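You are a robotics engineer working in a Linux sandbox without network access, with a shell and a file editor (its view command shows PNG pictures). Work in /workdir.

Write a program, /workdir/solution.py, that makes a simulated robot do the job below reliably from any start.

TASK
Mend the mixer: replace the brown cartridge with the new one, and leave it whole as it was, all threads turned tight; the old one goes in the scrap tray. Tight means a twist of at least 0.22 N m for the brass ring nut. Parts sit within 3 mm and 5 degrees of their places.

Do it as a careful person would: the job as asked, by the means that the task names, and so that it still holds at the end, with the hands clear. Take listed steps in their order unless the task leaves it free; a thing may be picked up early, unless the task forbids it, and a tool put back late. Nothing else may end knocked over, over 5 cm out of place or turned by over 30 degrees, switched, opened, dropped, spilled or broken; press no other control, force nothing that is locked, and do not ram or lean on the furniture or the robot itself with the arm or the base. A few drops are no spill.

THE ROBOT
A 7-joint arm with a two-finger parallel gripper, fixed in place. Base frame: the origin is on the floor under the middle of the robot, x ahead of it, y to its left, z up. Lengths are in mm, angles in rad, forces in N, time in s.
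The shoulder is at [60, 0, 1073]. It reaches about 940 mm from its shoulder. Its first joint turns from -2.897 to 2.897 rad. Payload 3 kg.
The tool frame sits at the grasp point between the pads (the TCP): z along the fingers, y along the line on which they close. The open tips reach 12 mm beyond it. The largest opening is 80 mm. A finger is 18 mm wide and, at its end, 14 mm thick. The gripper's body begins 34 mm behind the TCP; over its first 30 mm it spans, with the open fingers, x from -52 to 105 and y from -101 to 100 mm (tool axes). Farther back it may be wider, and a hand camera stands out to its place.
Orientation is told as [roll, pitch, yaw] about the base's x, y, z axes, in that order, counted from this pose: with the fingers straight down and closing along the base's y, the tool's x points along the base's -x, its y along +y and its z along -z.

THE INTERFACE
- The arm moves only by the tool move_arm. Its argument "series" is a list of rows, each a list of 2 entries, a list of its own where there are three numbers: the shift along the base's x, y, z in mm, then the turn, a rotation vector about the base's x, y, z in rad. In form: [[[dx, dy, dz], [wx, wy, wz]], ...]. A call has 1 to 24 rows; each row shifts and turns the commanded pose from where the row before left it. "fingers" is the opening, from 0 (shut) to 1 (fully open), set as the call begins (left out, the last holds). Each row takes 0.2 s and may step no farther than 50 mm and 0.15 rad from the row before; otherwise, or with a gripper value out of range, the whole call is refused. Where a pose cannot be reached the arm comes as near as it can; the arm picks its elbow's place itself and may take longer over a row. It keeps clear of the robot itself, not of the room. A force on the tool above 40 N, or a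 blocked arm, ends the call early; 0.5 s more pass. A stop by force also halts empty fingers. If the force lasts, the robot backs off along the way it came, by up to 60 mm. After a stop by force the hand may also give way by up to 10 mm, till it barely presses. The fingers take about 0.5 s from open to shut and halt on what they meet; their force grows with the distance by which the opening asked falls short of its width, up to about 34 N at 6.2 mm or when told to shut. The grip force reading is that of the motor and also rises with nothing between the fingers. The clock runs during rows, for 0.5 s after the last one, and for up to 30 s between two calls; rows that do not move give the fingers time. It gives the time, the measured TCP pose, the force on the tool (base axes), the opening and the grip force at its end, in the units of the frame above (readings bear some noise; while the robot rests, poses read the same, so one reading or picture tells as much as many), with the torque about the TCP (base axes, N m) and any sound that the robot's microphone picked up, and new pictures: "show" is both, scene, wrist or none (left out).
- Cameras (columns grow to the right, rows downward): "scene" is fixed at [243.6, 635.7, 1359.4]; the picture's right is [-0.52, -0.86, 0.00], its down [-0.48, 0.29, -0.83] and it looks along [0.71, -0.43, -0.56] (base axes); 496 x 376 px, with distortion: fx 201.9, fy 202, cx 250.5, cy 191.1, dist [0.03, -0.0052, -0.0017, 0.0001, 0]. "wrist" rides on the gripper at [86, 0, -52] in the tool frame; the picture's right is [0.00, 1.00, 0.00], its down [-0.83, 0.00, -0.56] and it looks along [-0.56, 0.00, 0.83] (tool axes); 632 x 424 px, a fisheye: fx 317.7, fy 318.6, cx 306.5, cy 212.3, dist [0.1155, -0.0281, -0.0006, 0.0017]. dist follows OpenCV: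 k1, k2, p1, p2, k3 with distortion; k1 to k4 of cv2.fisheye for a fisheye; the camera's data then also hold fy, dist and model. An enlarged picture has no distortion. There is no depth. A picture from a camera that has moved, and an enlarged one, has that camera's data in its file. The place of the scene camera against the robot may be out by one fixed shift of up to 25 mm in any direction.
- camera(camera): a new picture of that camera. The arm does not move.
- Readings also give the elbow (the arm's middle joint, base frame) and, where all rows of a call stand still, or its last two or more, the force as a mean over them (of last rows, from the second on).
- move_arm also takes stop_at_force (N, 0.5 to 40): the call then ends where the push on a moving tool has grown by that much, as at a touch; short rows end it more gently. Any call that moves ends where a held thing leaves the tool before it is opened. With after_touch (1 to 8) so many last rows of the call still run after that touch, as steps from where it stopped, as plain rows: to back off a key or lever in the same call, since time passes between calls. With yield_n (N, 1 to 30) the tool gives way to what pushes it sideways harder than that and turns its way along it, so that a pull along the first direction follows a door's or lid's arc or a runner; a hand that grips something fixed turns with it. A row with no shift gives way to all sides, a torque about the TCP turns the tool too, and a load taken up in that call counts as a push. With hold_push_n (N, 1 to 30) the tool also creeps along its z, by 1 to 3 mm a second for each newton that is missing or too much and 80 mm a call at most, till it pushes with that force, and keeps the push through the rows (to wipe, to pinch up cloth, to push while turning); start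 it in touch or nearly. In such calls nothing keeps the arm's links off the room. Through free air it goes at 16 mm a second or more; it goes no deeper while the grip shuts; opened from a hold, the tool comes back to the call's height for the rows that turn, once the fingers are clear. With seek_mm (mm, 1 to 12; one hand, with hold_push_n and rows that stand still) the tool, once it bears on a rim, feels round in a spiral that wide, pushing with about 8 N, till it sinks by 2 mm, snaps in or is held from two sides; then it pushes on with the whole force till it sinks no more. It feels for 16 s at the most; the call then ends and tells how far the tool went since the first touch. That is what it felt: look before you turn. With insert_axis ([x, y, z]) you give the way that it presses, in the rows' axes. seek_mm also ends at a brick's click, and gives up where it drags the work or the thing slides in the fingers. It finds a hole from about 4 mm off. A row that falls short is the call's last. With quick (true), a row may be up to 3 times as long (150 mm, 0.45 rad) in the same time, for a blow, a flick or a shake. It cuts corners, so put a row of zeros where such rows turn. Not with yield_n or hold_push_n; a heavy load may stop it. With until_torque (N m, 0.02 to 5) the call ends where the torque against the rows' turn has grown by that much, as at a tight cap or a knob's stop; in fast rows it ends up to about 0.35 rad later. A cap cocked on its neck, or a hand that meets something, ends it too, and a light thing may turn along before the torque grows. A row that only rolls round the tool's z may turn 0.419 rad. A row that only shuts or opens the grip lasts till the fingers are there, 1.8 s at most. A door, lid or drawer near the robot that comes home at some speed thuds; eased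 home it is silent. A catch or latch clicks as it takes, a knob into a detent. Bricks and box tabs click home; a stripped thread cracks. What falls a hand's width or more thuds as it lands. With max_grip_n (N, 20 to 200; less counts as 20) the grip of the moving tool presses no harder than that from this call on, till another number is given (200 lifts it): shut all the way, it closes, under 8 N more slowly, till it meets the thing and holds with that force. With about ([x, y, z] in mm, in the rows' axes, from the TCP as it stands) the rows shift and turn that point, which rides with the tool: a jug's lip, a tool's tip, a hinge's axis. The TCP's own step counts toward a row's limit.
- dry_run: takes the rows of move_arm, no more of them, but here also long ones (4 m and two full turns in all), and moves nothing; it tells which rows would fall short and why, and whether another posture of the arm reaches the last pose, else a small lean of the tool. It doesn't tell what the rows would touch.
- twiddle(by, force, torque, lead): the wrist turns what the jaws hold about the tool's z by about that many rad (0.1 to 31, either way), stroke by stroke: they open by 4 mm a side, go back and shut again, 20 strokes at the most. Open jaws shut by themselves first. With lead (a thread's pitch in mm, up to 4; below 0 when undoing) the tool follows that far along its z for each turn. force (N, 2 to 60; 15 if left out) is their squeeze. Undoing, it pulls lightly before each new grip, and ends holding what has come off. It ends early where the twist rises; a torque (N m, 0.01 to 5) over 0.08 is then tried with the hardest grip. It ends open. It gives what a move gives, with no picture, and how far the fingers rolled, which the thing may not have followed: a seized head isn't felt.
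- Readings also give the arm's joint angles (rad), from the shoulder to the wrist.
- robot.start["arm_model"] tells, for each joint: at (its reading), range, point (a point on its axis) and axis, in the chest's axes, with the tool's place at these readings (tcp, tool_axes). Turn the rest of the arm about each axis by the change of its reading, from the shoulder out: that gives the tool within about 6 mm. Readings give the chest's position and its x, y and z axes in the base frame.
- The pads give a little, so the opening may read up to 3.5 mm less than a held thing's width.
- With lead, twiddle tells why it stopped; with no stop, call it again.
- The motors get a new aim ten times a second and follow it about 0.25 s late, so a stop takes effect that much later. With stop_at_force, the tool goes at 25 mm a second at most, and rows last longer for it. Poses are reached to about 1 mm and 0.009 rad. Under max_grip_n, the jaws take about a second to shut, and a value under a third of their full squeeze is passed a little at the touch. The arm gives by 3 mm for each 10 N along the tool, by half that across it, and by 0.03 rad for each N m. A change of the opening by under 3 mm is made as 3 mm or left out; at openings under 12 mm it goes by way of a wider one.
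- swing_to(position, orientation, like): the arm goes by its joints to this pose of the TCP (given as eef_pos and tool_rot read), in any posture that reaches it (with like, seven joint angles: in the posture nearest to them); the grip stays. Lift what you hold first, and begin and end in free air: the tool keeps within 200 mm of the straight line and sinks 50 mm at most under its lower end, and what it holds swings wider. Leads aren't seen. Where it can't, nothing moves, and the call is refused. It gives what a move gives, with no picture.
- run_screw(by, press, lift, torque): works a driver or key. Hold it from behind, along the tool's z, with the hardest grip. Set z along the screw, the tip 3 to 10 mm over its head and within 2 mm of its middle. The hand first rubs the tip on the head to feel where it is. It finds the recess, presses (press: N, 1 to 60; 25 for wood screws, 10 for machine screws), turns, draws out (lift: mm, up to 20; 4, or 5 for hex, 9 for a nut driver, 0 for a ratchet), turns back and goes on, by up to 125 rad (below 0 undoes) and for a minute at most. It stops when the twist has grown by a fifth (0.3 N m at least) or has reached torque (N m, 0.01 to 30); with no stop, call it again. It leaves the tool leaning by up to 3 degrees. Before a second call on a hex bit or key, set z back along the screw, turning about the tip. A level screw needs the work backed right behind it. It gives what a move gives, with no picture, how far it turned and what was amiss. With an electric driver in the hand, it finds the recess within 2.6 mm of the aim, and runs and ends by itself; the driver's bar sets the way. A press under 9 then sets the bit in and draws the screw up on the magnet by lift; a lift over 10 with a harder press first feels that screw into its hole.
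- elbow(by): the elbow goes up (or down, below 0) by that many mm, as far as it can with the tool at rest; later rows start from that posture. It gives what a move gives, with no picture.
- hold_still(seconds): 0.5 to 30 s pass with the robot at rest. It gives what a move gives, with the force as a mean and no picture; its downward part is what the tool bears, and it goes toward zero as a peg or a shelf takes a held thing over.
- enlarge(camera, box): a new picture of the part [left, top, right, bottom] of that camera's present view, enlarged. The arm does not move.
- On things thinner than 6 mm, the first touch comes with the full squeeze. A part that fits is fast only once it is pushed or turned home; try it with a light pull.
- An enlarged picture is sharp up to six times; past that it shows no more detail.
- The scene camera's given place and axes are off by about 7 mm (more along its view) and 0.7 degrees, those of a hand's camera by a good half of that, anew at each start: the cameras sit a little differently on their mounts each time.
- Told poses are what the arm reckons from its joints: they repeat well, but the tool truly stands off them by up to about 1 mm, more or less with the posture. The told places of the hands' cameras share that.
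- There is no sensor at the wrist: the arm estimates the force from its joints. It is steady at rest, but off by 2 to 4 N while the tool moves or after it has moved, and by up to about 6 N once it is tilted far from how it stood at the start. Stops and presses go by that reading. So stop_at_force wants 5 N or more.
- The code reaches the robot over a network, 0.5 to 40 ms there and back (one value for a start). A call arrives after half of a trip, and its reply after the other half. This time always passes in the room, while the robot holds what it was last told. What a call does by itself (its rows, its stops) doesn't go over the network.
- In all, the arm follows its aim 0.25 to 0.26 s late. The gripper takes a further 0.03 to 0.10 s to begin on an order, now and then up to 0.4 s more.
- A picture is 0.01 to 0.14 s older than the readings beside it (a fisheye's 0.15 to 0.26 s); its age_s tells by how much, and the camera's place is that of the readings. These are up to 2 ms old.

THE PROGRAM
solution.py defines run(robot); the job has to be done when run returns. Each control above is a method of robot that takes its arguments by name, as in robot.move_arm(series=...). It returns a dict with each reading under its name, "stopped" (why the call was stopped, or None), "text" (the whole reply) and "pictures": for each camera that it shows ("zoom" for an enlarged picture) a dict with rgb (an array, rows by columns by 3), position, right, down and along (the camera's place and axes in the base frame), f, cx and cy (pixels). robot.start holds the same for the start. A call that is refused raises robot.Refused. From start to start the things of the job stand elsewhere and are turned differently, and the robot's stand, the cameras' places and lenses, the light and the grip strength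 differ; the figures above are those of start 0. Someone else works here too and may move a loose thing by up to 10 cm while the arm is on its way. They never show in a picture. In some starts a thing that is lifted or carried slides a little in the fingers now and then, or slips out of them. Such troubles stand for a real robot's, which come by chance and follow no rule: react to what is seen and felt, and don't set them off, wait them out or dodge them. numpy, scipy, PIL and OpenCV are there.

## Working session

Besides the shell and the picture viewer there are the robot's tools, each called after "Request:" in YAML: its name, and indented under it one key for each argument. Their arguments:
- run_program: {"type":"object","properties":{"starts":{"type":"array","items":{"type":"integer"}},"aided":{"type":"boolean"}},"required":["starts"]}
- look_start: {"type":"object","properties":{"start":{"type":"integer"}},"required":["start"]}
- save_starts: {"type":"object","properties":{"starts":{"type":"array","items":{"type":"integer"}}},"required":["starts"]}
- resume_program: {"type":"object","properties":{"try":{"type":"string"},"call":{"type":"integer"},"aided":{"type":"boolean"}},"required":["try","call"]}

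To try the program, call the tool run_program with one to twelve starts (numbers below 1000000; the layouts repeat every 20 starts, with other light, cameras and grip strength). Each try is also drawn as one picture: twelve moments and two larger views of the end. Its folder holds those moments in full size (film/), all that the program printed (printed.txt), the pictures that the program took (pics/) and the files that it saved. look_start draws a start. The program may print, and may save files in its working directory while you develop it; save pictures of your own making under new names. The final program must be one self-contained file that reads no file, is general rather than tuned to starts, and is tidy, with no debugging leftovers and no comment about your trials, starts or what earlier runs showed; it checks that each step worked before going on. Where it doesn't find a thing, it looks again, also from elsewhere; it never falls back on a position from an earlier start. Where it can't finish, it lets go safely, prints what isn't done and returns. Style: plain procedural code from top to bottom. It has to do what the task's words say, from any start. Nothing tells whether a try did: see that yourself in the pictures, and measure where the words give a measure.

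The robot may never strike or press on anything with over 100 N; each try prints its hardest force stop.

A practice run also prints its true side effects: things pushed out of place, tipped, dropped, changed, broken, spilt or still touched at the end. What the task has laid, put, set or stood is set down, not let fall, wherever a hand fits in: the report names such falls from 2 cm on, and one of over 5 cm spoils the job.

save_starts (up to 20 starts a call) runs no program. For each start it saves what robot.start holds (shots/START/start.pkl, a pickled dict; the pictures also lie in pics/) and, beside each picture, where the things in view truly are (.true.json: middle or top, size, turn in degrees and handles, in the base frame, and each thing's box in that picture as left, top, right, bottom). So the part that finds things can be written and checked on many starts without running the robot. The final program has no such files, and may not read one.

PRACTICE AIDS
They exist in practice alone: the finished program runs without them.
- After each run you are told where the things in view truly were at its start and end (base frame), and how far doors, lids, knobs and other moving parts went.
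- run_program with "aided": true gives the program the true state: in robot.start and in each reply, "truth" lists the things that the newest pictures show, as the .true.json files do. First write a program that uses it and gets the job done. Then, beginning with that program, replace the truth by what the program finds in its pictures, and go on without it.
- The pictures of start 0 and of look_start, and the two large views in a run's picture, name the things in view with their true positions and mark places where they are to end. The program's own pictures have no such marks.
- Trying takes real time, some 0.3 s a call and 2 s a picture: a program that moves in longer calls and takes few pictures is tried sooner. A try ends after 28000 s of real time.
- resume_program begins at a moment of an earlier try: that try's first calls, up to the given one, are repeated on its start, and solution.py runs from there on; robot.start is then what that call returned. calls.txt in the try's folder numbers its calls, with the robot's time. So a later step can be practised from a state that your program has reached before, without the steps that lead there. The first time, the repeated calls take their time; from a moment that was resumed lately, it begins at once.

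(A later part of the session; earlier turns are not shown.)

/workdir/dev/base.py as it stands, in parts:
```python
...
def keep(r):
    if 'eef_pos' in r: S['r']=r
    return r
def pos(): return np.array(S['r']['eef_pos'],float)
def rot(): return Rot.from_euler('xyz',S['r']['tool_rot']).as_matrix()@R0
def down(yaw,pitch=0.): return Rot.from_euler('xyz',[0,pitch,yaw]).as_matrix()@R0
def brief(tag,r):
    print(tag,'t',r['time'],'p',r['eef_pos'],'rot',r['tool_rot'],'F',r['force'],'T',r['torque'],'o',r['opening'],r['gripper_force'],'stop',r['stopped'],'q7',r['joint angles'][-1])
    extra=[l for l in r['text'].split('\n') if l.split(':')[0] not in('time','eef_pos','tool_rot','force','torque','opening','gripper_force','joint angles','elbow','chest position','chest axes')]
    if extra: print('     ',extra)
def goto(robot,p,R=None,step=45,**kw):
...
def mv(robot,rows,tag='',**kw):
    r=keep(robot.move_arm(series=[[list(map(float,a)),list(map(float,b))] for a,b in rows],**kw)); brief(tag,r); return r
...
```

Request:
run_program:
  starts: [10]
  aided: true

```text
start 10: the program ran to its end; ended at 14 s after 12 calls; force stops 0; side effects: none; picture: runs/003_start10/film.png
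truly, at the start (base frame, mm): cartridge middle [472.0, 125.0, 774.0], turned -96.0 degrees; chrome dome middle [627.0, -150.0, 830.0], turned -90.0 degrees; chrome lever middle [599.0, -150.0, 864.0], turned -90.0 degrees; scrap tray top [611.0, -376.0, 744.0], turned -85.0 degrees
truly, at the end (base frame, mm): cartridge middle [472.0, 125.0, 774.0], turned -96.0 degrees; chrome dome middle [627.0, -150.0, 830.0], turned -90.0 degrees; chrome lever middle [599.0, -150.0, 864.0], turned -90.0 degrees; scrap tray top [611.0, -376.0, 744.0], turned -85.0 degrees; tap leaflet middle [873.0, -243.0, 873.0], turned -83.0 degrees; scrap tray middle [611.0, -376.0, 753.0], turned -85.0 degrees
150.0, 830.0], 'size': [52.0, 52.0, 31.0], 'yaw': -90.0, 'tilt': 0, 'foot_top_z': [814.0, 845.0]}, {'name': 'chrome lever', 'centre': [599.0, -150.0, 864.0], 'size': [42.0, 98.0, 31.0], 'yaw': -90.0, 'tilt': 0, 'foot_top_z': [848.0, 879.0]}, {'name': 'scrap tray', 'top': [611.0, -376.0, 744.0], 'size': [124.0, 104.0], 'yaw': -85.0}, {'name': 'tap leaflet', 'centre': [873.0, -243.0, 873.0], 'size': [420.0, 193.0, 265.0], 'yaw': -83.0, 'tilt': 0, 'foot_top_z': [740.0, 1005.0]}, {'name': 'scrap tray', 'centre': [611.0, -376.0, 753.0], 'size': [130.0, 110.0, 26.0], 'yaw': -85.0, 'tilt': 0, 'foot_top_z': [740.0, 766.0]}]
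1.18 times; it has an f, cx and cy of its own {'position': array([ 601.5, -150.1, 1104.3]), 'right': array([-0.    ,  1.    ,  0.0016]), 'down': array([ 0.6235, -0.0012,  0.7818]), 'along': array([ 0.7818,  0.001 , -0.6235]), 'f': 374.5, 'cx': 309.0, 'cy': 417.0, 'age_s': 0.157} (632, 632, 3)
b t 3.5 p [626.5, -149.8, 950.6] rot [0.0, 0.0, 0.001] F [-0.9, -1.0, -0.4] T [0.22, -0.01, 0.01] o 79.9 0.1 stop None q7 -0.297
      ["joints allow a turn about the tool's z of: [2.443, -3.491]"]
b t 4.8 p [500.9, -149.6, 999.0] rot [0.0, -0.004, 0.002] F [0.2, -1.2, -0.7] T [0.24, 0.04, 0.08] o 79.9 0.1 stop None q7 -0.3
      ["joints allow a turn about the tool's z of: [2.443, -3.316]"]
c t 6.7 p [471.4, 125.4, 900.3] rot [-0.004, 0.0, 0.0] F [0.3, -1.1, -0.6] T [0.24, -0.11, 0.04] o 79.9 0.1 stop None q7 0.293
      ["joints allow a turn about the tool's z of: [1.745, -3.84]"]
c t 7.6 p [473.0, 124.2, 840.1] rot [0.0, 0.0, 0.002] F [-0.3, 0.1, -1.0] T [-0.03, 0.0, 0.02] o 79.9 0.1 stop None q7 0.332
      ["joints allow a turn about the tool's z of: [1.745, -4.712]"]
c t 8.9 p [471.5, 124.6, 1001.2] rot [0.0, 0.0, -0.007] F [0.2, 0.7, -1.0] T [0.01, 0.06, 0.05] o 79.9 0.0 stop None q7 0.262
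      ["joints allow a turn about the tool's z of: [1.92, -4.014]"]
c t 11.8 p [627.7, -99.8, 999.6] rot [-0.002, 0.003, -1.566] F [-0.9, 0.1, -0.4] T [0.05, 0.05, -0.05] o 79.9 0.0 stop None q7 1.384
      ["joints allow a turn about the tool's z of: [0.698, -5.061]"]
c t 12.9 p [627.2, -100.4, 880.4] rot [0.005, -0.403, -1.569] F [-0.8, 0.2, 1.3] T [0.17, 0.11, 0.06] o 79.9 0.1 stop None q7 1.923
      ["joints allow a turn about the tool's z of: [0.175, -5.76]"]
c t 14.1 p [627.1, -98.3, 999.4] rot [-0.004, 0.004, -1.567] F [0.2, -1.0, -1.7] T [0.22, 0.12, -0.06] o 79.9 0.0 stop None q7 1.388
      ["joints allow a turn about the tool's z of: [0.698, -5.061]"]
```

```bash
cd /workdir; ls -R runs/003_start10; cat runs/003_start10/calls.txt | cut -c1-200; head -c 1500 runs/003_start10/printed.txt
```

```text
runs/003_start10:
calls.txt
film
film.png
pics
printed.txt
solution.py

runs/003_start10/film:
00_0s.png
01_0s.png
02_7s.png
03_7s.png
04_7s.png
05_7s.png
06_12s.png
07_12s.png
08_12s.png
09_12s.png
10_14s.png
11_14s.png

runs/003_start10/pics:
000_scene.json
000_scene.png
000_wrist.json
000_wrist.png
001_wrist.json
001_wrist.png
002_zoom.json
002_zoom.png
003_wrist.json
003_wrist.png
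004_zoom.json
004_zoom.png
005_wrist.json
005_wrist.png
006_wrist.json
006_wrist.png
008_zoom.json
008_zoom.png
009_wrist.json
009_wrist.png
013_wrist.json
013_wrist.png
1 2.1 s move_arm
2 2.1 s enlarge
3 3.5 s move_arm
4 3.5 s enlarge
5 4.8 s move_arm
6 6.7 s move_arm
7 6.7 s enlarge
8 7.6 s move_arm
9 8.9 s move_arm
10 11.8 s move_arm
11 12.9 s move_arm
12 14.1 s move_arm
[{'name': 'cartridge', 'centre': [472.0, 125.0, 774.0], 'size': [35.0, 38.0, 68.0], 'yaw': -96.0, 'tilt': 0, 'foot_top_z': [740.0, 808.0]}, {'name': 'chrome dome', 'centre': [627.0, -150.0, 830.0], 'size': [52.0, 52.0, 31.0], 'yaw': -90.0, 'tilt': 0, 'foot_top_z': [814.0, 845.0]}, {'name': 'chrome lever', 'centre': [599.0, -150.0, 864.0], 'size': [42.0, 98.0, 31.0], 'yaw': -90.0, 'tilt': 0, 'foot_top_z': [848.0, 879.0]}, {'name': 'scrap tray', 'top': [611.0, -376.0, 744.0], 'size': [124.0, 104.0], 'yaw': -85.0}]
['Refused', '__class__', '__delattr__', '__dict__', '__dir__', '__doc__', '__eq__', '__firstlineno__', '__format__', '__ge__', '__getattr__', '__getattribute__', '__getstate__', '__gt__', '__hash__', '__init__', '__init_subclass__', '__le__', '__lt__', '__module__', '__ne__', '__new__', '__reduce__', '__reduce_ex__', '__repr__', '__setattr__', '__sizeof__', '__static_attributes__', '__str__', '__subclasshook__', '__weakref__', '_answer', '_n', 'start']
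a t 2.1 p [699.6, -150.2, 1079.5] rot [0.002, -0.299, 0.0] F [-0.4, 0.7, -0.2] T [0.08, 0.16, -0.07] o 79.9 0.0 stop None q7 -0.332
      ["joints allow a turn about the tool's z of: [2.443, -3.316]"]
[{'name': 'cartridge', 'centre': [472.0, 125.0, 774.0], 'size': [35.0, 38.0, 68.0], 'yaw': -96.0, 'tilt': 0, 'foot_top_z': [740.0, 808.0]}, {'name': 'chrome dome', 'centre': [627.0, -150.0, 830.0], 'size': [52.0, 52.0, 31.0], 'yaw': -90.0, 'tilt': 0, 'foot_top_z': [814.0, 845.0]}, {'name': 'chrome lever', 'centre': [599.0,
```

View /workdir/runs/003_start10/film.png

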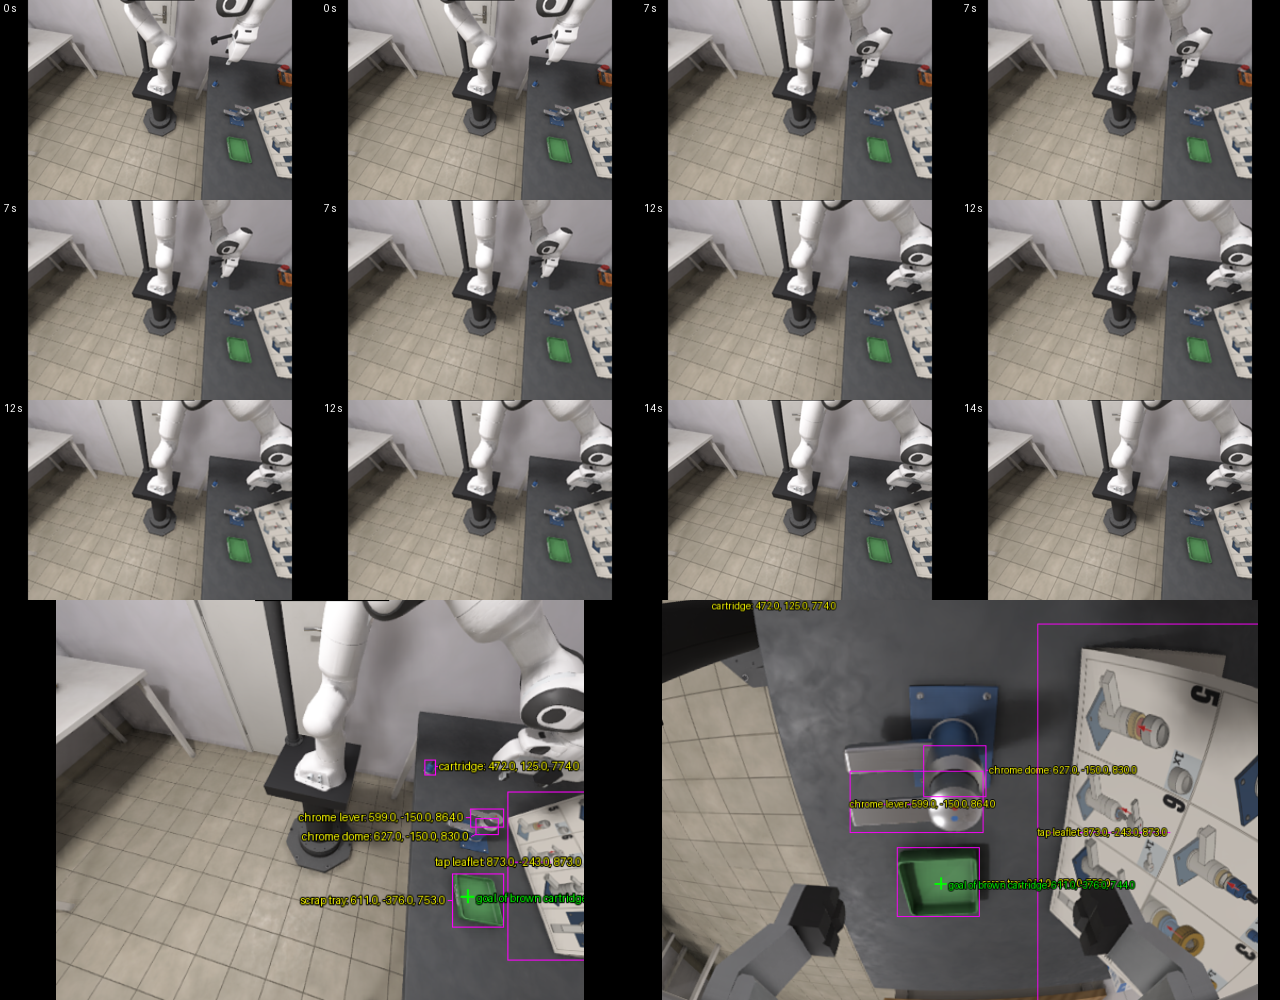

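```bash
cd /workdir; cat > dev/mont.py <<'EOF'
import sys
from PIL import Image, ImageDraw
# usage: mont.py out ncols scale files... (file[:r] rotates by 180)
out,n,sc=sys.argv[1],int(sys.argv[2]),float(sys.argv[3])
ims=[]
for f in sys.argv[4:]:
    r=f.endswith(':r'); f=f[:-2] if r else f
    a=Image.open(f).convert('RGB')
    if r: a=a.rotate(180)
    a=a.resize((int(a.width*sc),int(a.height*sc)),Image.LANCZOS)
    ImageDraw.Draw(a).text((3,3),'/'.join(f.split('/')[-3::2]),fill=(255,255,0)); ims.append(a)
w=max(a.width for a in ims);h=max(a.height for a in ims)
M=Image.new('RGB',(w*n,h*((len(ims)+n-1)//n)))
for k,a in enumerate(ims): M.paste(a,(w*(k%n),h*(k//n)))
M.save(out)
EOF
P=runs/003_start10/pics; python3 dev/mont.py pics/m.png 3 1 $P/001_wrist.png:r $P/003_wrist.png:r $P/005_wrist.png:r $P/006_wrist.png:r $P/009_wrist.png:r $P/013_wrist.png:r; python3 dev/mont.py pics/m2.png 3 1  $P/002_zoom.png:r $P/004_zoom.png:r $P/008_zoom.png:r
```

```text
(no output)
```

View /workdir/pics/m.png

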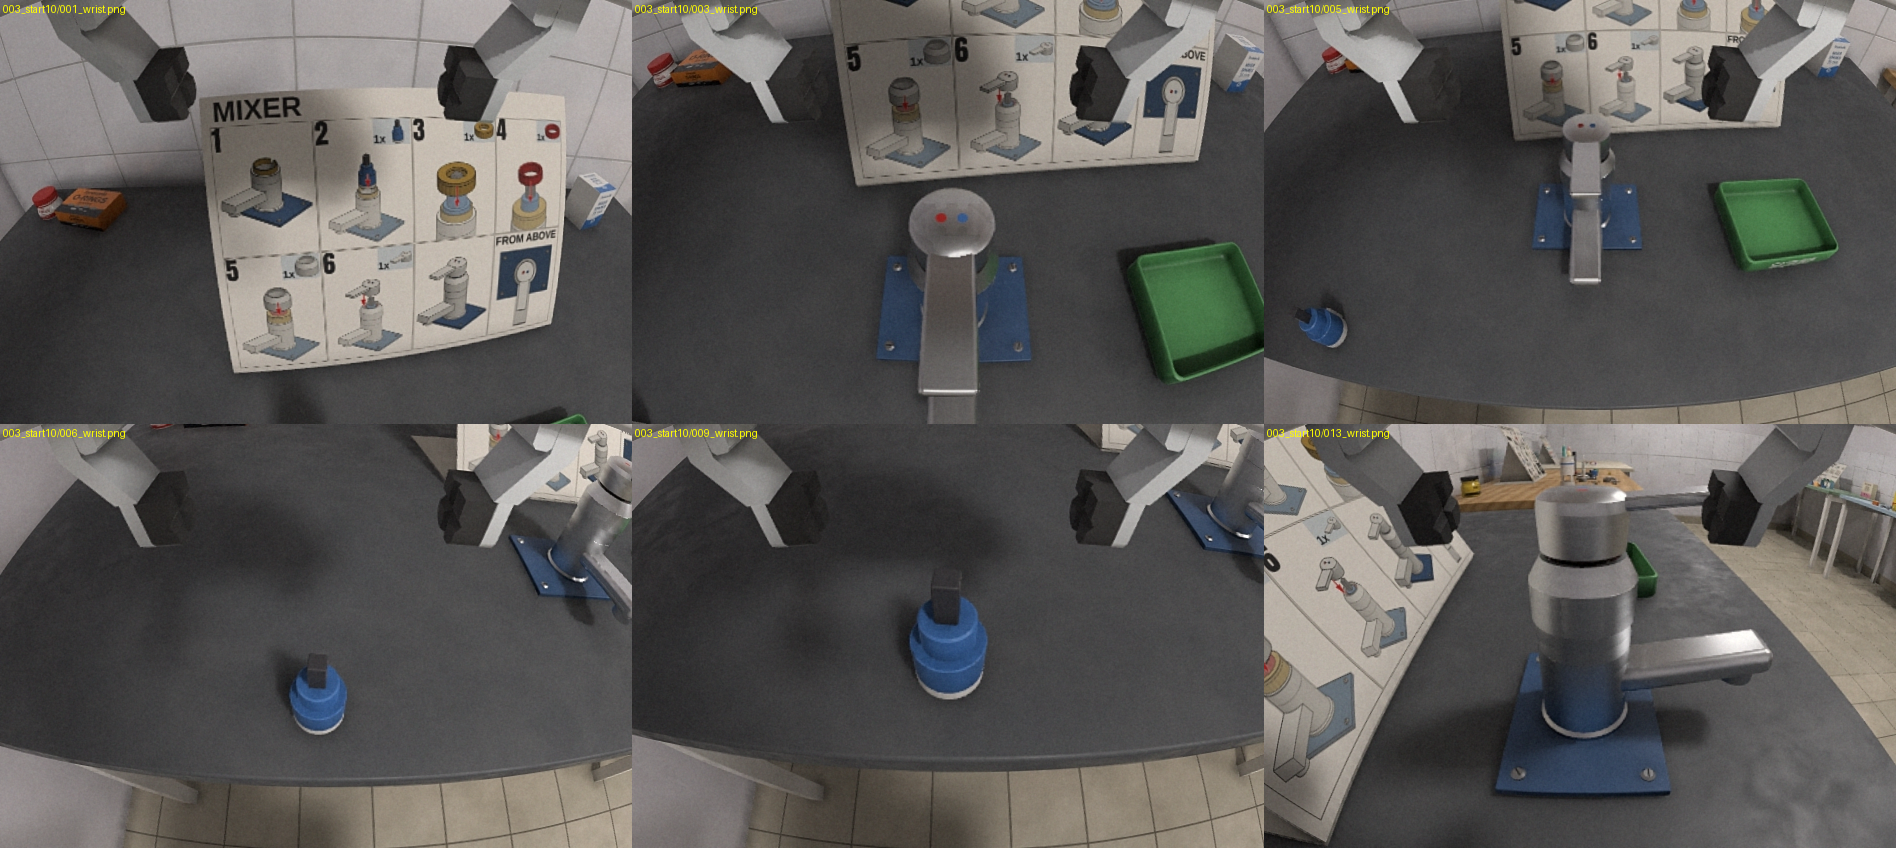

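View /workdir/pics/m2.png

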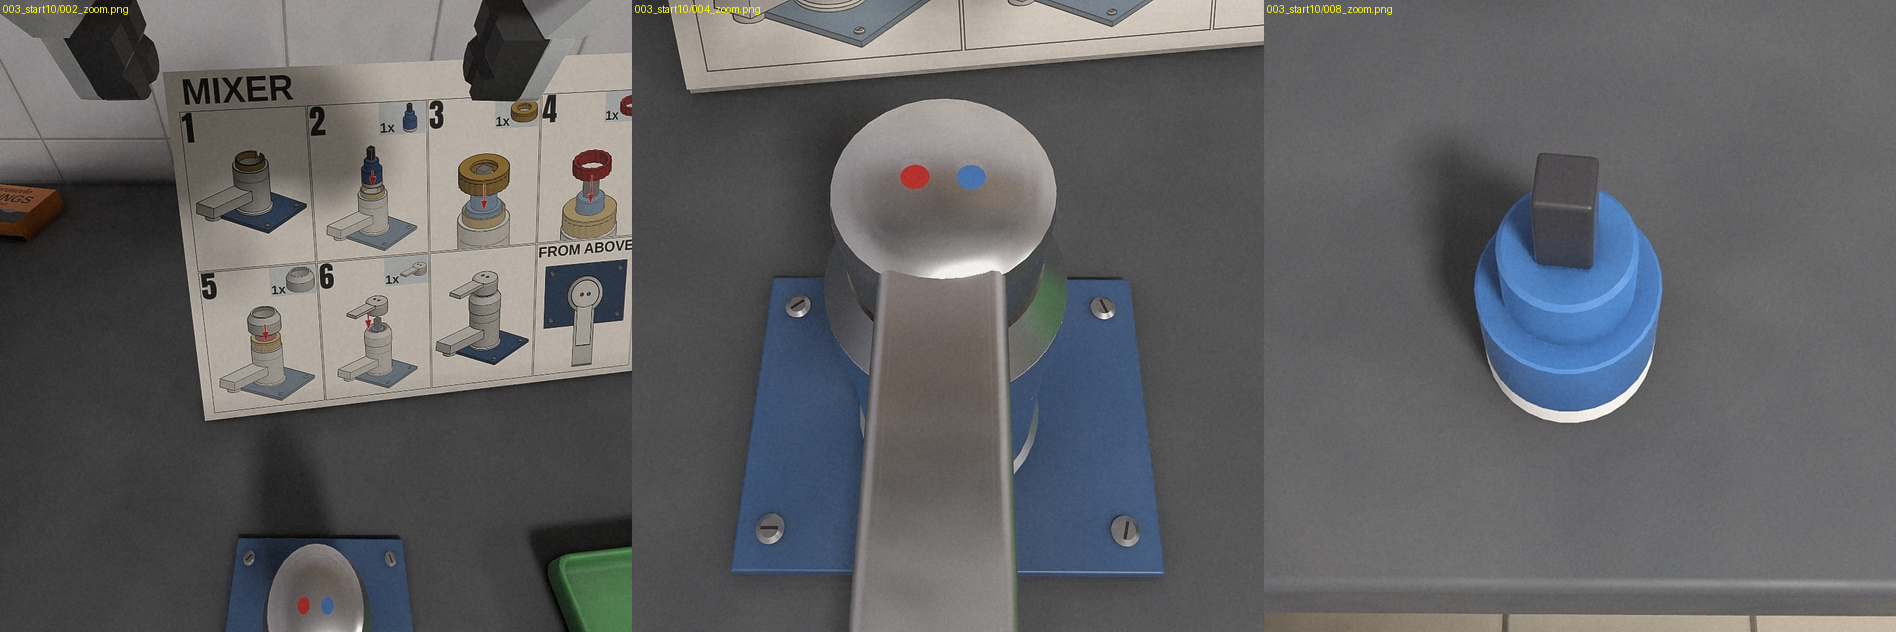

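```bash
cd /workdir; cat >> dev/base.py <<'EOF'
def campose():
    R=rot(); p=pos()
    return p+R@np.array([86,0,-52.]), R@np.array([0,1,0.]), R@np.array([-.83,0,-.56]), R@np.array([-.56,0,.83])
def wpix(robot,P):
    c=robot.start['pictures']['wrist']
    o,a,b,l=campose(); d=np.array(P,float)-o
    x,y,z=d@a,d@b,d@l; r=np.hypot(x,y); th=np.arctan2(r,z); k=c['dist']
    td=th*(1+k[0]*th**2+k[1]*th**4+k[2]*th**6+k[3]*th**8)
    return c['cx']+c['f']*td*x/max(r,1e-9), c['cy']+c['fy']*td*y/max(r,1e-9), np.linalg.norm(d)
def zoom(robot,P,half,name=None):
    u,v,d=wpix(robot,P); h=max(20,half/d*320)
    box=[int(max(0,u-h)),int(max(0,v-h)),int(min(632,u+h)),int(min(424,v+h))]
    r=robot.enlarge(camera='wrist',box=box); z=r['pictures']['zoom']
    if name: 
        cv2.imwrite(name+'.png',z['rgb'][::-1,::-1,::-1]); pickle.dump({**z,'tcp':pos(),'R':rot(),'truth':r.get('truth')},open(name+'.pkl','wb'))
    return z
def show(r):
    for t in r['truth']:
        if 'centre' in t and t['name'] not in('tap leaflet','scrap tray'): print('      ',t['name'],t['centre'],t['size'],t['yaw'],t['tilt'],t['foot_top_z'],{k:v for k,v in t.items() if k not in('name','centre','size','yaw','tilt','foot_top_z','box')})
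EOF
cat dev/base.py > solution.py; cat >> solution.py <<'EOF'
def run(robot):
    keep(robot.start)
    r=goto(robot,[700,-150,1080],down(0,-0.3))
    for i,(u,v) in enumerate([(367,235),(265,230),(175,230),(103,235),(355,105),(258,112),(185,135),(108,145)]):
        r=robot.enlarge(camera='wrist',box=[u-50,v-50,u+50,v+50]); cv2.imwrite(f'leaf{i}.png',r['pictures']['zoom']['rgb'][::-1,::-1,::-1])
    C=np.array([472,125,774.])
    r=goto(robot,[472,125,1000],down(0))
    for i,y in enumerate([-1.5,0.8,1.6,2.6]):
        r=goto(robot,[472,125,850],down(y)); brief('c',r)
        zoom(robot,C,45,f'cart{i}')
    r=goto(robot,[472,125,1000],down(1.3))
    r=goto(robot,[627,-150,950],down(0))
    r=goto(robot,[627,-150,868],down(0)); brief('d',r)
    r=goto(robot,[627,-150,868],down(0)); brief('d',r)
    r=mv(robot,[(Z,Z)]*3,'grip',fingers=0,show='wrist')
    for i in range(6):
        r=mv(robot,[([0,0,2],Z)]*2,'pull')
    r=mv(robot,[([0,0,20],Z)]*3,'pull',show='wrist'); show(r)
    zoom(robot,[627,-150,845],45,'stem')
EOF
```

```text
(no output)
```

Request:
run_program:
  starts: [10]
  aided: true

```text
start 10: the program ran to its end; ended at 30 s after 31 calls; force stops 0; side effects: mixer lever is still touched; picture: runs/004_start10/film.png
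truly, at the start (base frame, mm): cartridge middle [472.0, 125.0, 774.0], turned -96.0 degrees; chrome dome middle [627.0, -150.0, 830.0], turned -90.0 degrees; chrome lever middle [599.0, -150.0, 864.0], turned -90.0 degrees; scrap tray top [611.0, -376.0, 744.0], turned -85.0 degrees
truly, at the end (base frame, mm): cartridge middle [472.0, 125.0, 774.0], turned -96.0 degrees; chrome dome middle [627.0, -150.0, 830.0], turned -90.0 degrees; chrome lever middle [598.0, -150.0, 948.0], turned -90.0 degrees; brown cartridge middle [628.0, -150.0, 832.0], turned -90.0 degrees; scrap tray top [611.0, -376.0, 744.0], turned -85.0 degrees; tap leaflet middle [873.0, -243.0, 873.0], turned -83.0 degrees; scrap tray middle [611.0, -376.0, 753.0], turned -85.0 degrees
 0.2, -0.6] T [0.12, 0.14, 0.08] o 79.9 0.1 stop None q7 -2.164
      ["joints allow a turn about the tool's z of: [4.363, -2.094]"]
d t 21.4 p [627.0, -149.3, 867.3] rot [-0.003, 0.005, 0.002] F [0.0, 0.1, -0.9] T [0.08, 0.01, 0.1] o 79.9 0.1 stop None q7 -0.058
      ["joints allow a turn about the tool's z of: [2.967, -4.014]"]
d t 22.1 p [627.2, -150.1, 868.2] rot [-0.001, -0.004, -0.005] F [-0.1, 0.2, -0.9] T [0.08, 0.05, 0.08] o 79.9 0.1 stop None q7 -0.054
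      ["joints allow a turn about the tool's z of: [2.967, -4.014]"]
grip t 23.6 p [627.2, -149.8, 868.2] rot [-0.001, -0.004, -0.005] F [-0.2, 0.1, -0.7] T [0.12, 0.03, 0.09] o 40.5 41.8 stop None q7 -0.054
      ['mean force: [-0.18, 0.39, -0.74]', "joints allow a turn about the tool's z of: [2.967, -4.014]"]
pull t 24.5 p [627.2, -149.8, 868.2] rot [0.0, -0.004, -0.005] F [2.7, -0.7, -9.8] T [0.06, -0.05, 0.07] o 40.5 41.2 stop None q7 -0.056
      ["joints allow a turn about the tool's z of: [2.967, -4.014]"]
pull t 25.4 p [627.3, -149.6, 877.8] rot [-0.004, -0.007, -0.005] F [-2.6, 0.4, -0.1] T [0.09, 0.09, 0.0] o 40.5 41.9 stop None q7 -0.063
      ["joints allow a turn about the tool's z of: [2.967, -4.014]", 'heard: pop']
pull t 26.3 p [626.5, -150.1, 880.0] rot [-0.002, -0.003, -0.005] F [0.1, 0.5, -1.6] T [0.16, 0.1, -0.03] o 40.5 41.5 stop None q7 -0.066
      ["joints allow a turn about the tool's z of: [2.967, -4.014]"]
pull t 27.2 p [626.5, -150.2, 884.3] rot [-0.002, -0.003, -0.005] F [0.7, 0.8, -1.8] T [0.04, 0.09, -0.02] o 40.5 41.9 stop None q7 -0.072
      ["joints allow a turn about the tool's z of: [2.967, -4.014]"]
pull t 28.1 p [626.5, -150.1, 888.2] rot [-0.002, -0.003, -0.005] F [0.7, 0.5, -1.3] T [0.07, 0.15, 0.1] o 40.5 41.6 stop None q7 -0.075
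      ["joints allow a turn about the tool's z of: [2.443, -4.014]"]
pull t 29.0 p [626.5, -150.3, 892.2] rot [-0.002, -0.005, -0.005] F [0.4, 0.3, -1.6] T [0.15, 0.15, 0.03] o 40.5 42.2 stop None q7 -0.079
      ["joints allow a turn about the tool's z of: [2.269, -4.014]"]
pull t 30.1 p [626.4, -149.8, 952.6] rot [0.0, -0.003, -0.005] F [0.9, 0.2, -0.6] T [0.15, 0.16, -0.12] o 40.5 42.0 stop None q7 -0.134
      ["joints allow a turn about the tool's z of: [2.269, -4.014]"]
       cartridge [472.0, 125.0, 774.0] [35.0, 38.0, 68.0] -96.0 0 [740.0, 808.0] {}
       chrome dome [627.0, -150.0, 830.0] [52.0, 52.0, 31.0] -90.0 0 [814.0, 845.0] {}
       chrome lever [598.0, -150.0, 948.0] [42.0, 98.0, 31.0] -90.0 0 [932.0, 963.0] {}
```

```bash
cd /workdir; ls runs/004_start10 runs/004_start10/*/ | head -80 | tr '\n' ' '; P=runs/004_start10; F=$(dirname $(find $P -name leaf0.png)); python3 dev/mont.py pics/m.png 4 0.75 $F/leaf?.png;  python3 dev/mont.py pics/m2.png 3 0.8 $F/cart?.png $F/stem.png
```

```text
runs/004_start10: calls.txt cart0.pkl cart0.png cart1.pkl cart1.png cart2.pkl cart2.png cart3.pkl cart3.png film film.png leaf0.png leaf1.png leaf2.png leaf3.png leaf4.png leaf5.png leaf6.png leaf7.png pics printed.txt solution.py stem.pkl stem.png  runs/004_start10/film/: 00_0s.png 01_0s.png 02_7s.png 03_7s.png 04_13s.png 05_13s.png 06_20s.png 07_20s.png 08_25s.png 09_25s.png 10_30s.png 11_30s.png  runs/004_start10/pics/: 000_scene.json 000_scene.png 000_wrist.json 000_wrist.png 002_zoom.json 002_zoom.png 003_zoom.json 003_zoom.png 004_zoom.json 004_zoom.png 005_zoom.json 005_zoom.png 006_zoom.json 006_zoom.png 007_zoom.json 007_zoom.png 008_zoom.json 008_zoom.png 009_zoom.json 009_zoom.png 013_zoom.json 013_zoom.png 015_zoom.json 015_zoom.png 018_zoom.json 018_zoom.png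 020_zoom.json 020_zoom.png 026_wrist.json 026_wrist.png 034_wrist.json 034_wrist.png 035_zoom.json 035_zoom.png 
```

View /workdir/pics/m.png

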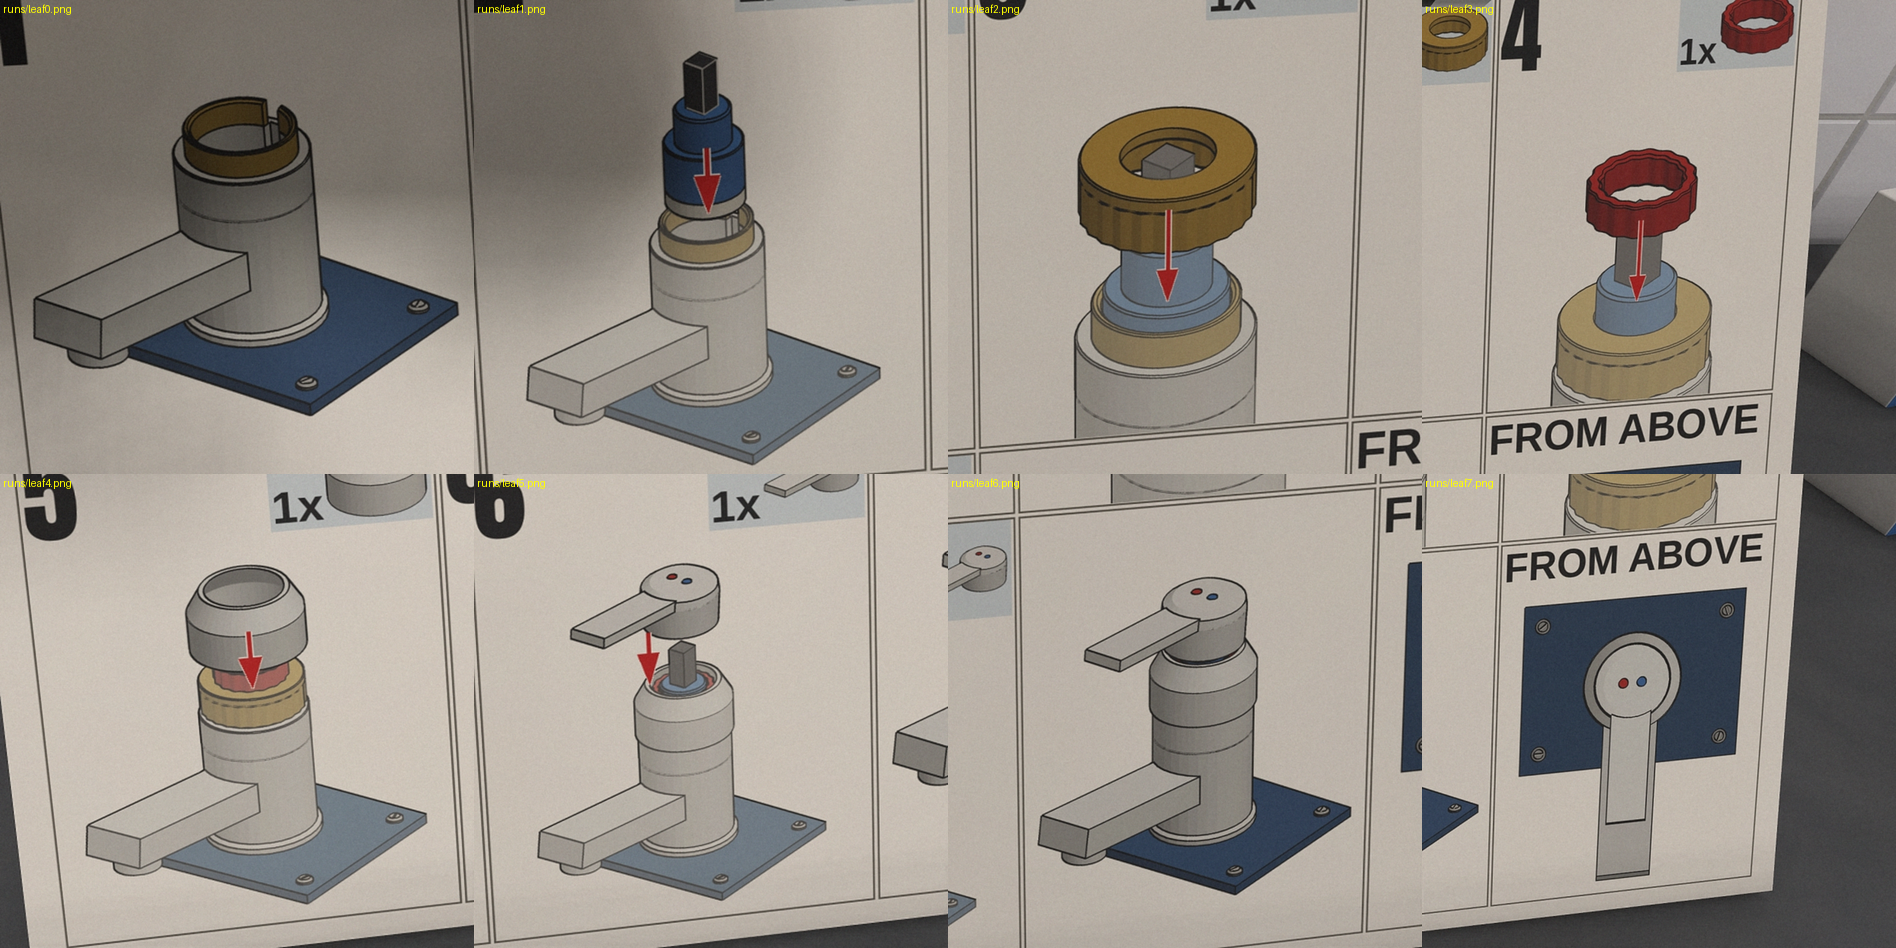

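View /workdir/pics/m2.png

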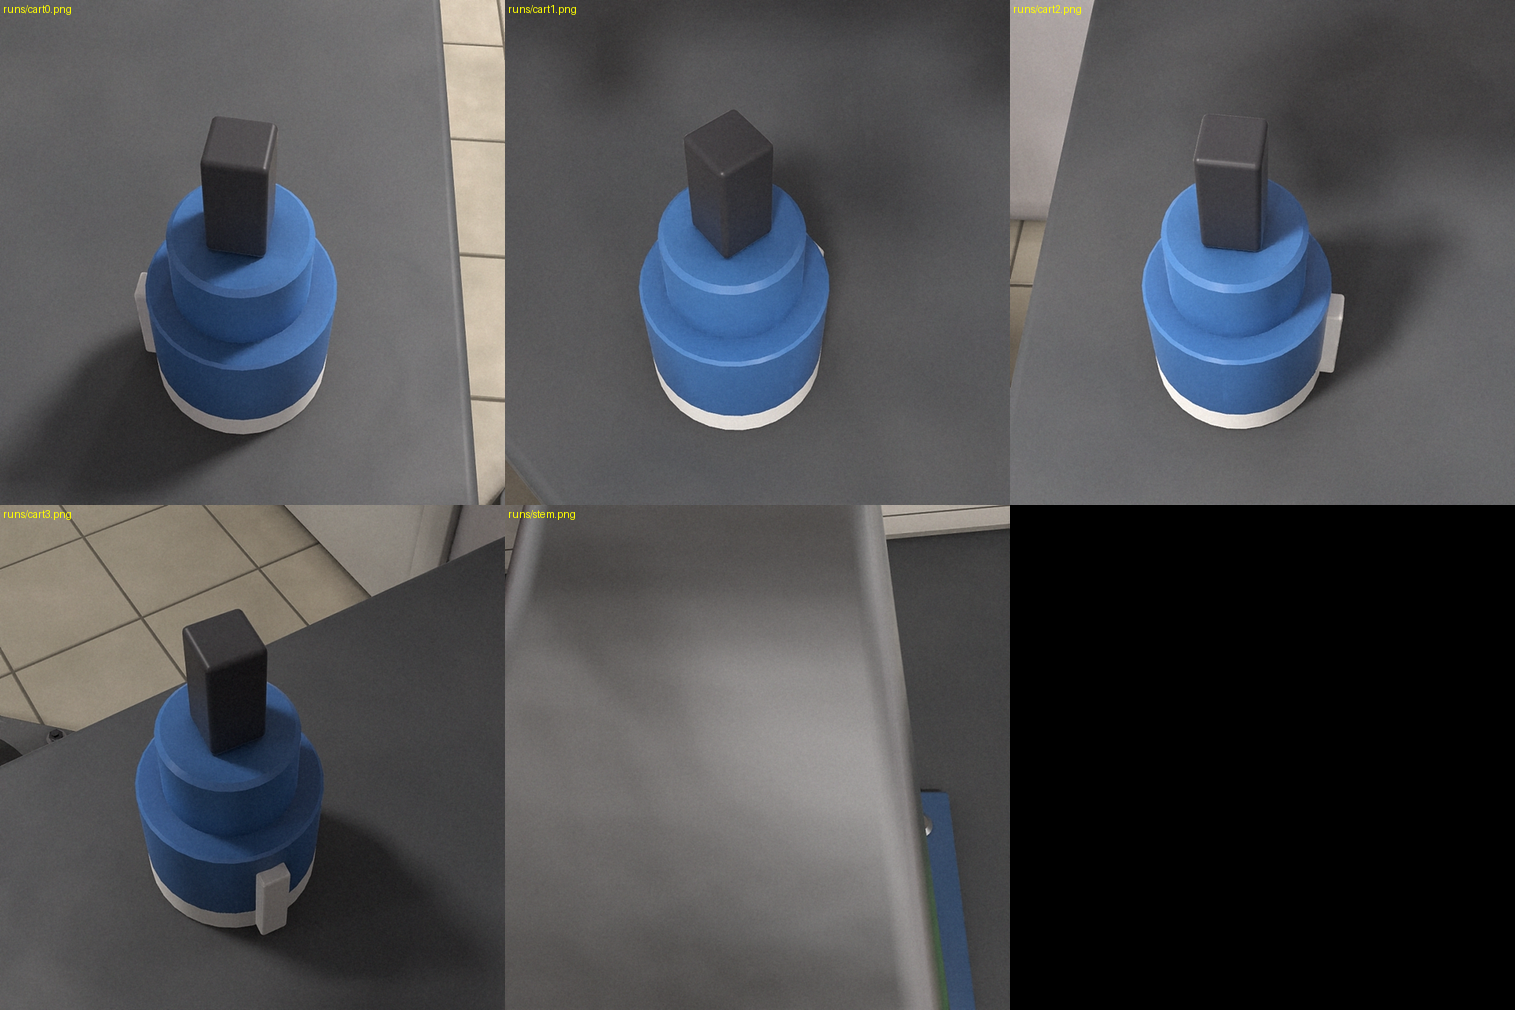

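```bash
cd /workdir; cat dev/base.py > solution.py; cat >> solution.py <<'EOF'
def run(robot):
    keep(robot.start)
    M=np.array([627,-150,0.])
    r=goto(robot,[640,-20,950],down(0))
    r=goto(robot,[640,-20,770],down(0)); brief('a',r)
    r=mv(robot,[([0,0,-2],Z)]*10,'down',stop_at_force=6)
    r=mv(robot,[(Z,Z)]*3,'open',fingers=1,show='wrist'); show(r)
    r=goto(robot,[640,-20,850],down(0),show='wrist'); show(r)
    zoom(robot,[620,-20,760],70,'lever')
    r=goto(robot,[640,-20,920],down(0))
    r=goto(robot,[627,-150,920],down(0),show='wrist'); show(r)
    zoom(robot,[627,-150,845],45,'stem')
    r=goto(robot,[627,-150,840],down(0),show='wrist'); brief('a',r)
    r=mv(robot,[(Z,Z)]*3,'grip',fingers=0,show='wrist')
    for i in range(4):
        r=mv(robot,[([0,0,1],Z)]*2,'pull')
    show(keep(robot.move_arm(series=[[Z,Z]],show='wrist')))
EOF
```

```text
(no output)
```

Request:
resume_program:
  try: "004_start10"
  call: 31
  aided: true

```text
start 10: the program crashed; ended at 37 s after 5 calls; force stops 0; side effects: none; picture: runs/005_start10/film.png
truly, at the start (base frame, mm): cartridge middle [472.0, 125.0, 774.0], turned -96.0 degrees; chrome dome middle [627.0, -150.0, 830.0], turned -90.0 degrees; chrome lever middle [599.0, -150.0, 864.0], turned -90.0 degrees; scrap tray top [611.0, -376.0, 744.0], turned -85.0 degrees
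truly, at the end (base frame, mm): cartridge middle [472.0, 125.0, 774.0], turned -96.0 degrees; red limit ring middle [627.0, -150.0, 837.0], turned -90.0 degrees; chrome dome middle [627.0, -150.0, 830.0], turned -90.0 degrees; chrome lever middle [613.0, -21.0, 756.0], turned -90.0 degrees; brown cartridge middle [628.0, -150.0, 832.0], turned -90.0 degrees; scrap tray top [611.0, -376.0, 744.0], turned -85.0 degrees; tap leaflet middle [873.0, -243.0, 873.0], turned -83.0 degrees; scrap tray middle [611.0, -376.0, 753.0], turned -85.0 degrees
a t 32.5 p [639.9, -19.7, 771.0] rot [-0.002, 0.002, 0.0] F [-0.8, -0.3, -0.2] T [0.08, -0.15, 0.0] o 40.5 41.7 stop None q7 0.291
      ["joints allow a turn about the tool's z of: [2.793, -4.363]"]
down t 34.7 p [640.4, -20.3, 760.4] rot [-0.002, 0.002, 0.002] F [-0.3, -0.2, -0.2] T [0.07, -0.07, -0.05] o 40.5 41.8 stop stopped in row 8: the force on the tool changed by as much as was asked; the commanded pose now lies on the row's line, as far along as the tool got q7 0.297
      ["joints allow a turn about the tool's z of: [2.793, -4.363]", "stopped in row 8: the force on the tool changed by as much as was asked; the commanded pose now lies on the row's line, as far along as the tool got"]
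open t 36.0 p [640.4, -20.3, 760.4] rot [-0.002, 0.003, 0.002] F [-0.4, -0.2, -0.7] T [0.06, -0.06, -0.04] o 79.9 0.1 stop None q7 0.297
      ['mean force: [-0.45, -0.23, -0.7]', "joints allow a turn about the tool's z of: [2.793, -4.363]"]
       cartridge [472.0, 125.0, 774.0] [35.0, 38.0, 68.0] -96.0 0 [740.0, 808.0] {}
       chrome dome [627.0, -150.0, 830.0] [52.0, 52.0, 31.0] -90.0 0 [814.0, 845.0] {}
       chrome lever [613.0, -21.0, 756.0] [42.0, 98.0, 31.0] -90.0 0 [740.0, 771.0] {}
       cartridge [472.0, 125.0, 774.0] [35.0, 38.0, 68.0] -96.0 0 [740.0, 808.0] {}
       red limit ring [627.0, -150.0, 837.0] [33.0, 33.0, 10.0] -90.0 0 [832.0, 842.0] {}
       chrome dome [627.0, -150.0, 830.0] [52.0, 52.0, 31.0] -90.0 0 [814.0, 845.0] {}
       chrome lever [613.0, -21.0, 756.0] [42.0, 98.0, 31.0] -90.0 0 [740.0, 771.0] {}
       brown cartridge [628.0, -150.0, 832.0] [35.0, 38.0, 68.0] -90.0 0 [798.0, 866.0] {}
Traceback (most recent call last):
  File "solution.py", line 59, in run
    zoom(robot,[620,-20,760],70,'lever')
    ~~~~^^^^^^^^^^^^^^^^^^^^^^^^^^^^^^^^
  File "solution.py", line 42, in zoom
    u,v,d=wpix(robot,P); h=max(20,half/d*320)
          ~~~~^^^^^^^^^
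  File "solution.py", line 36, in wpix
    c=robot.start['pictures']['wrist']
      ~~~~~~~~~~~~~~~~~~~~~~~^^^^^^^^^
KeyError: 'wrist'
```

```bash
cd /workdir; python3 - <<'EOF'
s=open('dev/base.py').read()
s=s.replace("c=robot.start['pictures']['wrist']","c=dict(f=317.7,fy=318.6,cx=306.5,cy=212.3,dist=[0.1155,-0.0281,-0.0006,0.0017])")
s=s.replace("""if l.split(':')[0] not in('time',""","""if not l.startswith(('joints allow','stopped in')) and l.split(':')[0] not in('time',""")
s=s.replace("'stop',r['stopped'],","'stop',r['stopped'] and r['stopped'][:70],")
open('dev/base.py','w').write(s)
EOF
cat dev/base.py > solution.py; cat >> solution.py <<'EOF'
def run(robot):
    keep(robot.start)
    r=goto(robot,[640,-20,920],down(0))
    r=goto(robot,[627,-150,920],down(0),show='wrist'); show(r)
    zoom(robot,[627,-150,845],45,'stem')
    r=goto(robot,[627,-150,834],down(0),show='wrist'); brief('a',r)
    r=mv(robot,[(Z,Z)]*3,'grip',fingers=0,show='wrist')
    for i in range(4):
        r=mv(robot,[([0,0,1],Z)]*2,'pull')
    show(keep(robot.move_arm(series=[[Z,Z]],show='wrist')))
EOF
```

```text
(no output)
```

Request:
resume_program:
  try: "005_start10"
  call: 36
  aided: true

```text
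start 10: the program ran to its end; ended at 46 s after 10 calls; force stops 0; side effects: mixer dome is still touched; picture: runs/006_start10/film.png
truly, at the start (base frame, mm): cartridge middle [472.0, 125.0, 774.0], turned -96.0 degrees; chrome dome middle [627.0, -150.0, 830.0], turned -90.0 degrees; chrome lever middle [599.0, -150.0, 864.0], turned -90.0 degrees; scrap tray top [611.0, -376.0, 744.0], turned -85.0 degrees
truly, at the end (base frame, mm): cartridge middle [472.0, 125.0, 774.0], turned -96.0 degrees; red limit ring middle [627.0, -150.0, 837.0], turned -90.0 degrees; brass ring nut middle [627.0, -150.0, 824.0], turned -90.0 degrees; chrome dome middle [627.0, -151.0, 837.0], turned -90.0 degrees; chrome lever middle [613.0, -21.0, 756.0], turned -90.0 degrees; brown cartridge middle [628.0, -150.0, 832.0], turned -90.0 degrees; scrap tray top [611.0, -376.0, 744.0], turned -85.0 degrees; scrap tray middle [611.0, -376.0, 753.0], turned -85.0 degrees; tap leaflet middle [873.0, -243.0, 873.0], turned -83.0 degrees
       cartridge [472.0, 125.0, 774.0] [35.0, 38.0, 68.0] -96.0 0 [740.0, 808.0] {}
       red limit ring [627.0, -150.0, 837.0] [33.0, 33.0, 10.0] -90.0 0 [832.0, 842.0] {}
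       brass ring nut [627.0, -150.0, 824.0] [47.0, 47.0, 16.0] -90.0 0 [816.0, 832.0] {}
       chrome dome [627.0, -150.0, 830.0] [52.0, 52.0, 31.0] -90.0 0 [814.0, 845.0] {}
       chrome lever [613.0, -21.0, 756.0] [42.0, 98.0, 31.0] -90.0 0 [740.0, 771.0] {}
       brown cartridge [628.0, -150.0, 832.0] [35.0, 38.0, 68.0] -90.0 0 [798.0, 866.0] {}
a t 40.0 p [627.1, -150.5, 834.8] rot [-0.002, 0.0, -0.002] F [0.2, -0.1, 1.0] T [0.06, 0.02, 0.0] o 79.9 0.0 stop None q7 -0.021
grip t 41.3 p [627.0, -149.8, 834.0] rot [-0.002, 0.0, -0.002] F [0.1, -0.1, 0.4] T [0.03, 0.0, -0.02] o 51.3 42.0 stop None q7 -0.021
      ['mean force: [0.13, 0.25, 0.65]']
pull t 42.2 p [627.0, -149.8, 834.0] rot [0.0, 0.001, -0.002] F [0.2, 2.3, -3.9] T [0.01, -0.02, -0.01] o 51.3 41.7 stop None q7 -0.023
pull t 43.1 p [627.0, -149.8, 834.0] rot [0.0, 0.001, -0.002] F [1.9, 2.0, -8.5] T [0.0, -0.05, -0.03] o 51.3 42.0 stop None q7 -0.023
pull t 44.0 p [627.4, -150.6, 840.1] rot [0.0, 0.001, -0.002] F [-1.8, 1.2, 0.6] T [0.11, -0.03, 0.1] o 51.3 42.1 stop None q7 -0.03
      ['heard: pop']
pull t 44.9 p [627.4, -150.5, 841.4] rot [0.0, 0.001, -0.002] F [-0.7, -0.1, -0.7] T [0.08, -0.07, 0.0] o 51.3 42.2 stop None q7 -0.03
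       cartridge [472.0, 125.0, 774.0] [35.0, 38.0, 68.0] -96.0 0 [740.0, 808.0] {}
       red limit ring [627.0, -150.0, 837.0] [33.0, 33.0, 10.0] -90.0 0 [832.0, 842.0] {}
       brass ring nut [627.0, -150.0, 824.0] [47.0, 47.0, 16.0] -90.0 0 [816.0, 832.0] {}
       chrome dome [627.0, -151.0, 837.0] [52.0, 52.0, 31.0] -90.0 0 [822.0, 853.0] {}
       chrome lever [613.0, -21.0, 756.0] [42.0, 98.0, 31.0] -90.0 0 [740.0, 771.0] {}
       brown cartridge [628.0, -150.0, 832.0] [35.0, 38.0, 68.0] -90.0 0 [798.0, 866.0] {}
```

```bash
cd /workdir; cat dev/base.py > solution.py; cat >> solution.py <<'EOF'
def run(robot):
    keep(robot.start)
    r=goto(robot,[627,-150,910],down(0),show='wrist')
    r=goto(robot,[540,-260,910],down(0))
    r=goto(robot,[520,-260,770],down(0)); brief('a',r)
    r=mv(robot,[([0,0,-2],Z)]*10,'down',stop_at_force=6)
    r=mv(robot,[(Z,Z)]*3,'open',fingers=1)
    r=goto(robot,[520,-260,820],down(0))
    zoom(robot,[520,-260,755],45,'dome')
    r=goto(robot,[520,-260,920],down(0))
    r=goto(robot,[627,-150,900],down(0),show='wrist'); show(r)
    zoom(robot,[627,-150,840],45,'ring')
    r=goto(robot,[627,-150,846],down(0)); brief('a',r)
    r=mv(robot,[(Z,Z)]*3,'grip',fingers=0,show='wrist')
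    for i in range(4):
        r=mv(robot,[([0,0,1],Z)]*2,'pull')
    r=goto(robot,[627,-150,910],down(0),show='wrist');show(r)
    zoom(robot,pos()+[0,0,-8],45,'ringheld')
    r=goto(robot,[510,-50,910],down(0))
    r=goto(robot,[510,-50,765],down(0)); brief('a',r)
    r=mv(robot,[([0,0,-2],Z)]*10,'down',stop_at_force=6)
    r=mv(robot,[(Z,Z)]*3,'open',fingers=1)
    r=goto(robot,[510,-50,810],down(0))
    zoom(robot,[510,-50,745],35,'ringdown')
    r=goto(robot,[510,-50,920],down(0))
    r=goto(robot,[627,-150,900],down(0),show='wrist'); show(r)
    zoom(robot,[627,-150,835],45,'nut')
    r=goto(robot,[627,-150,834],down(0)); brief('a',r)
    r=keep(robot.twiddle(by=-3,force=30,lead=-1.5)); brief('tw',r); print(r['text'])
    show(keep(robot.move_arm(series=[[Z,Z]],show='wrist')))
EOF
```

```text
(no output)
```

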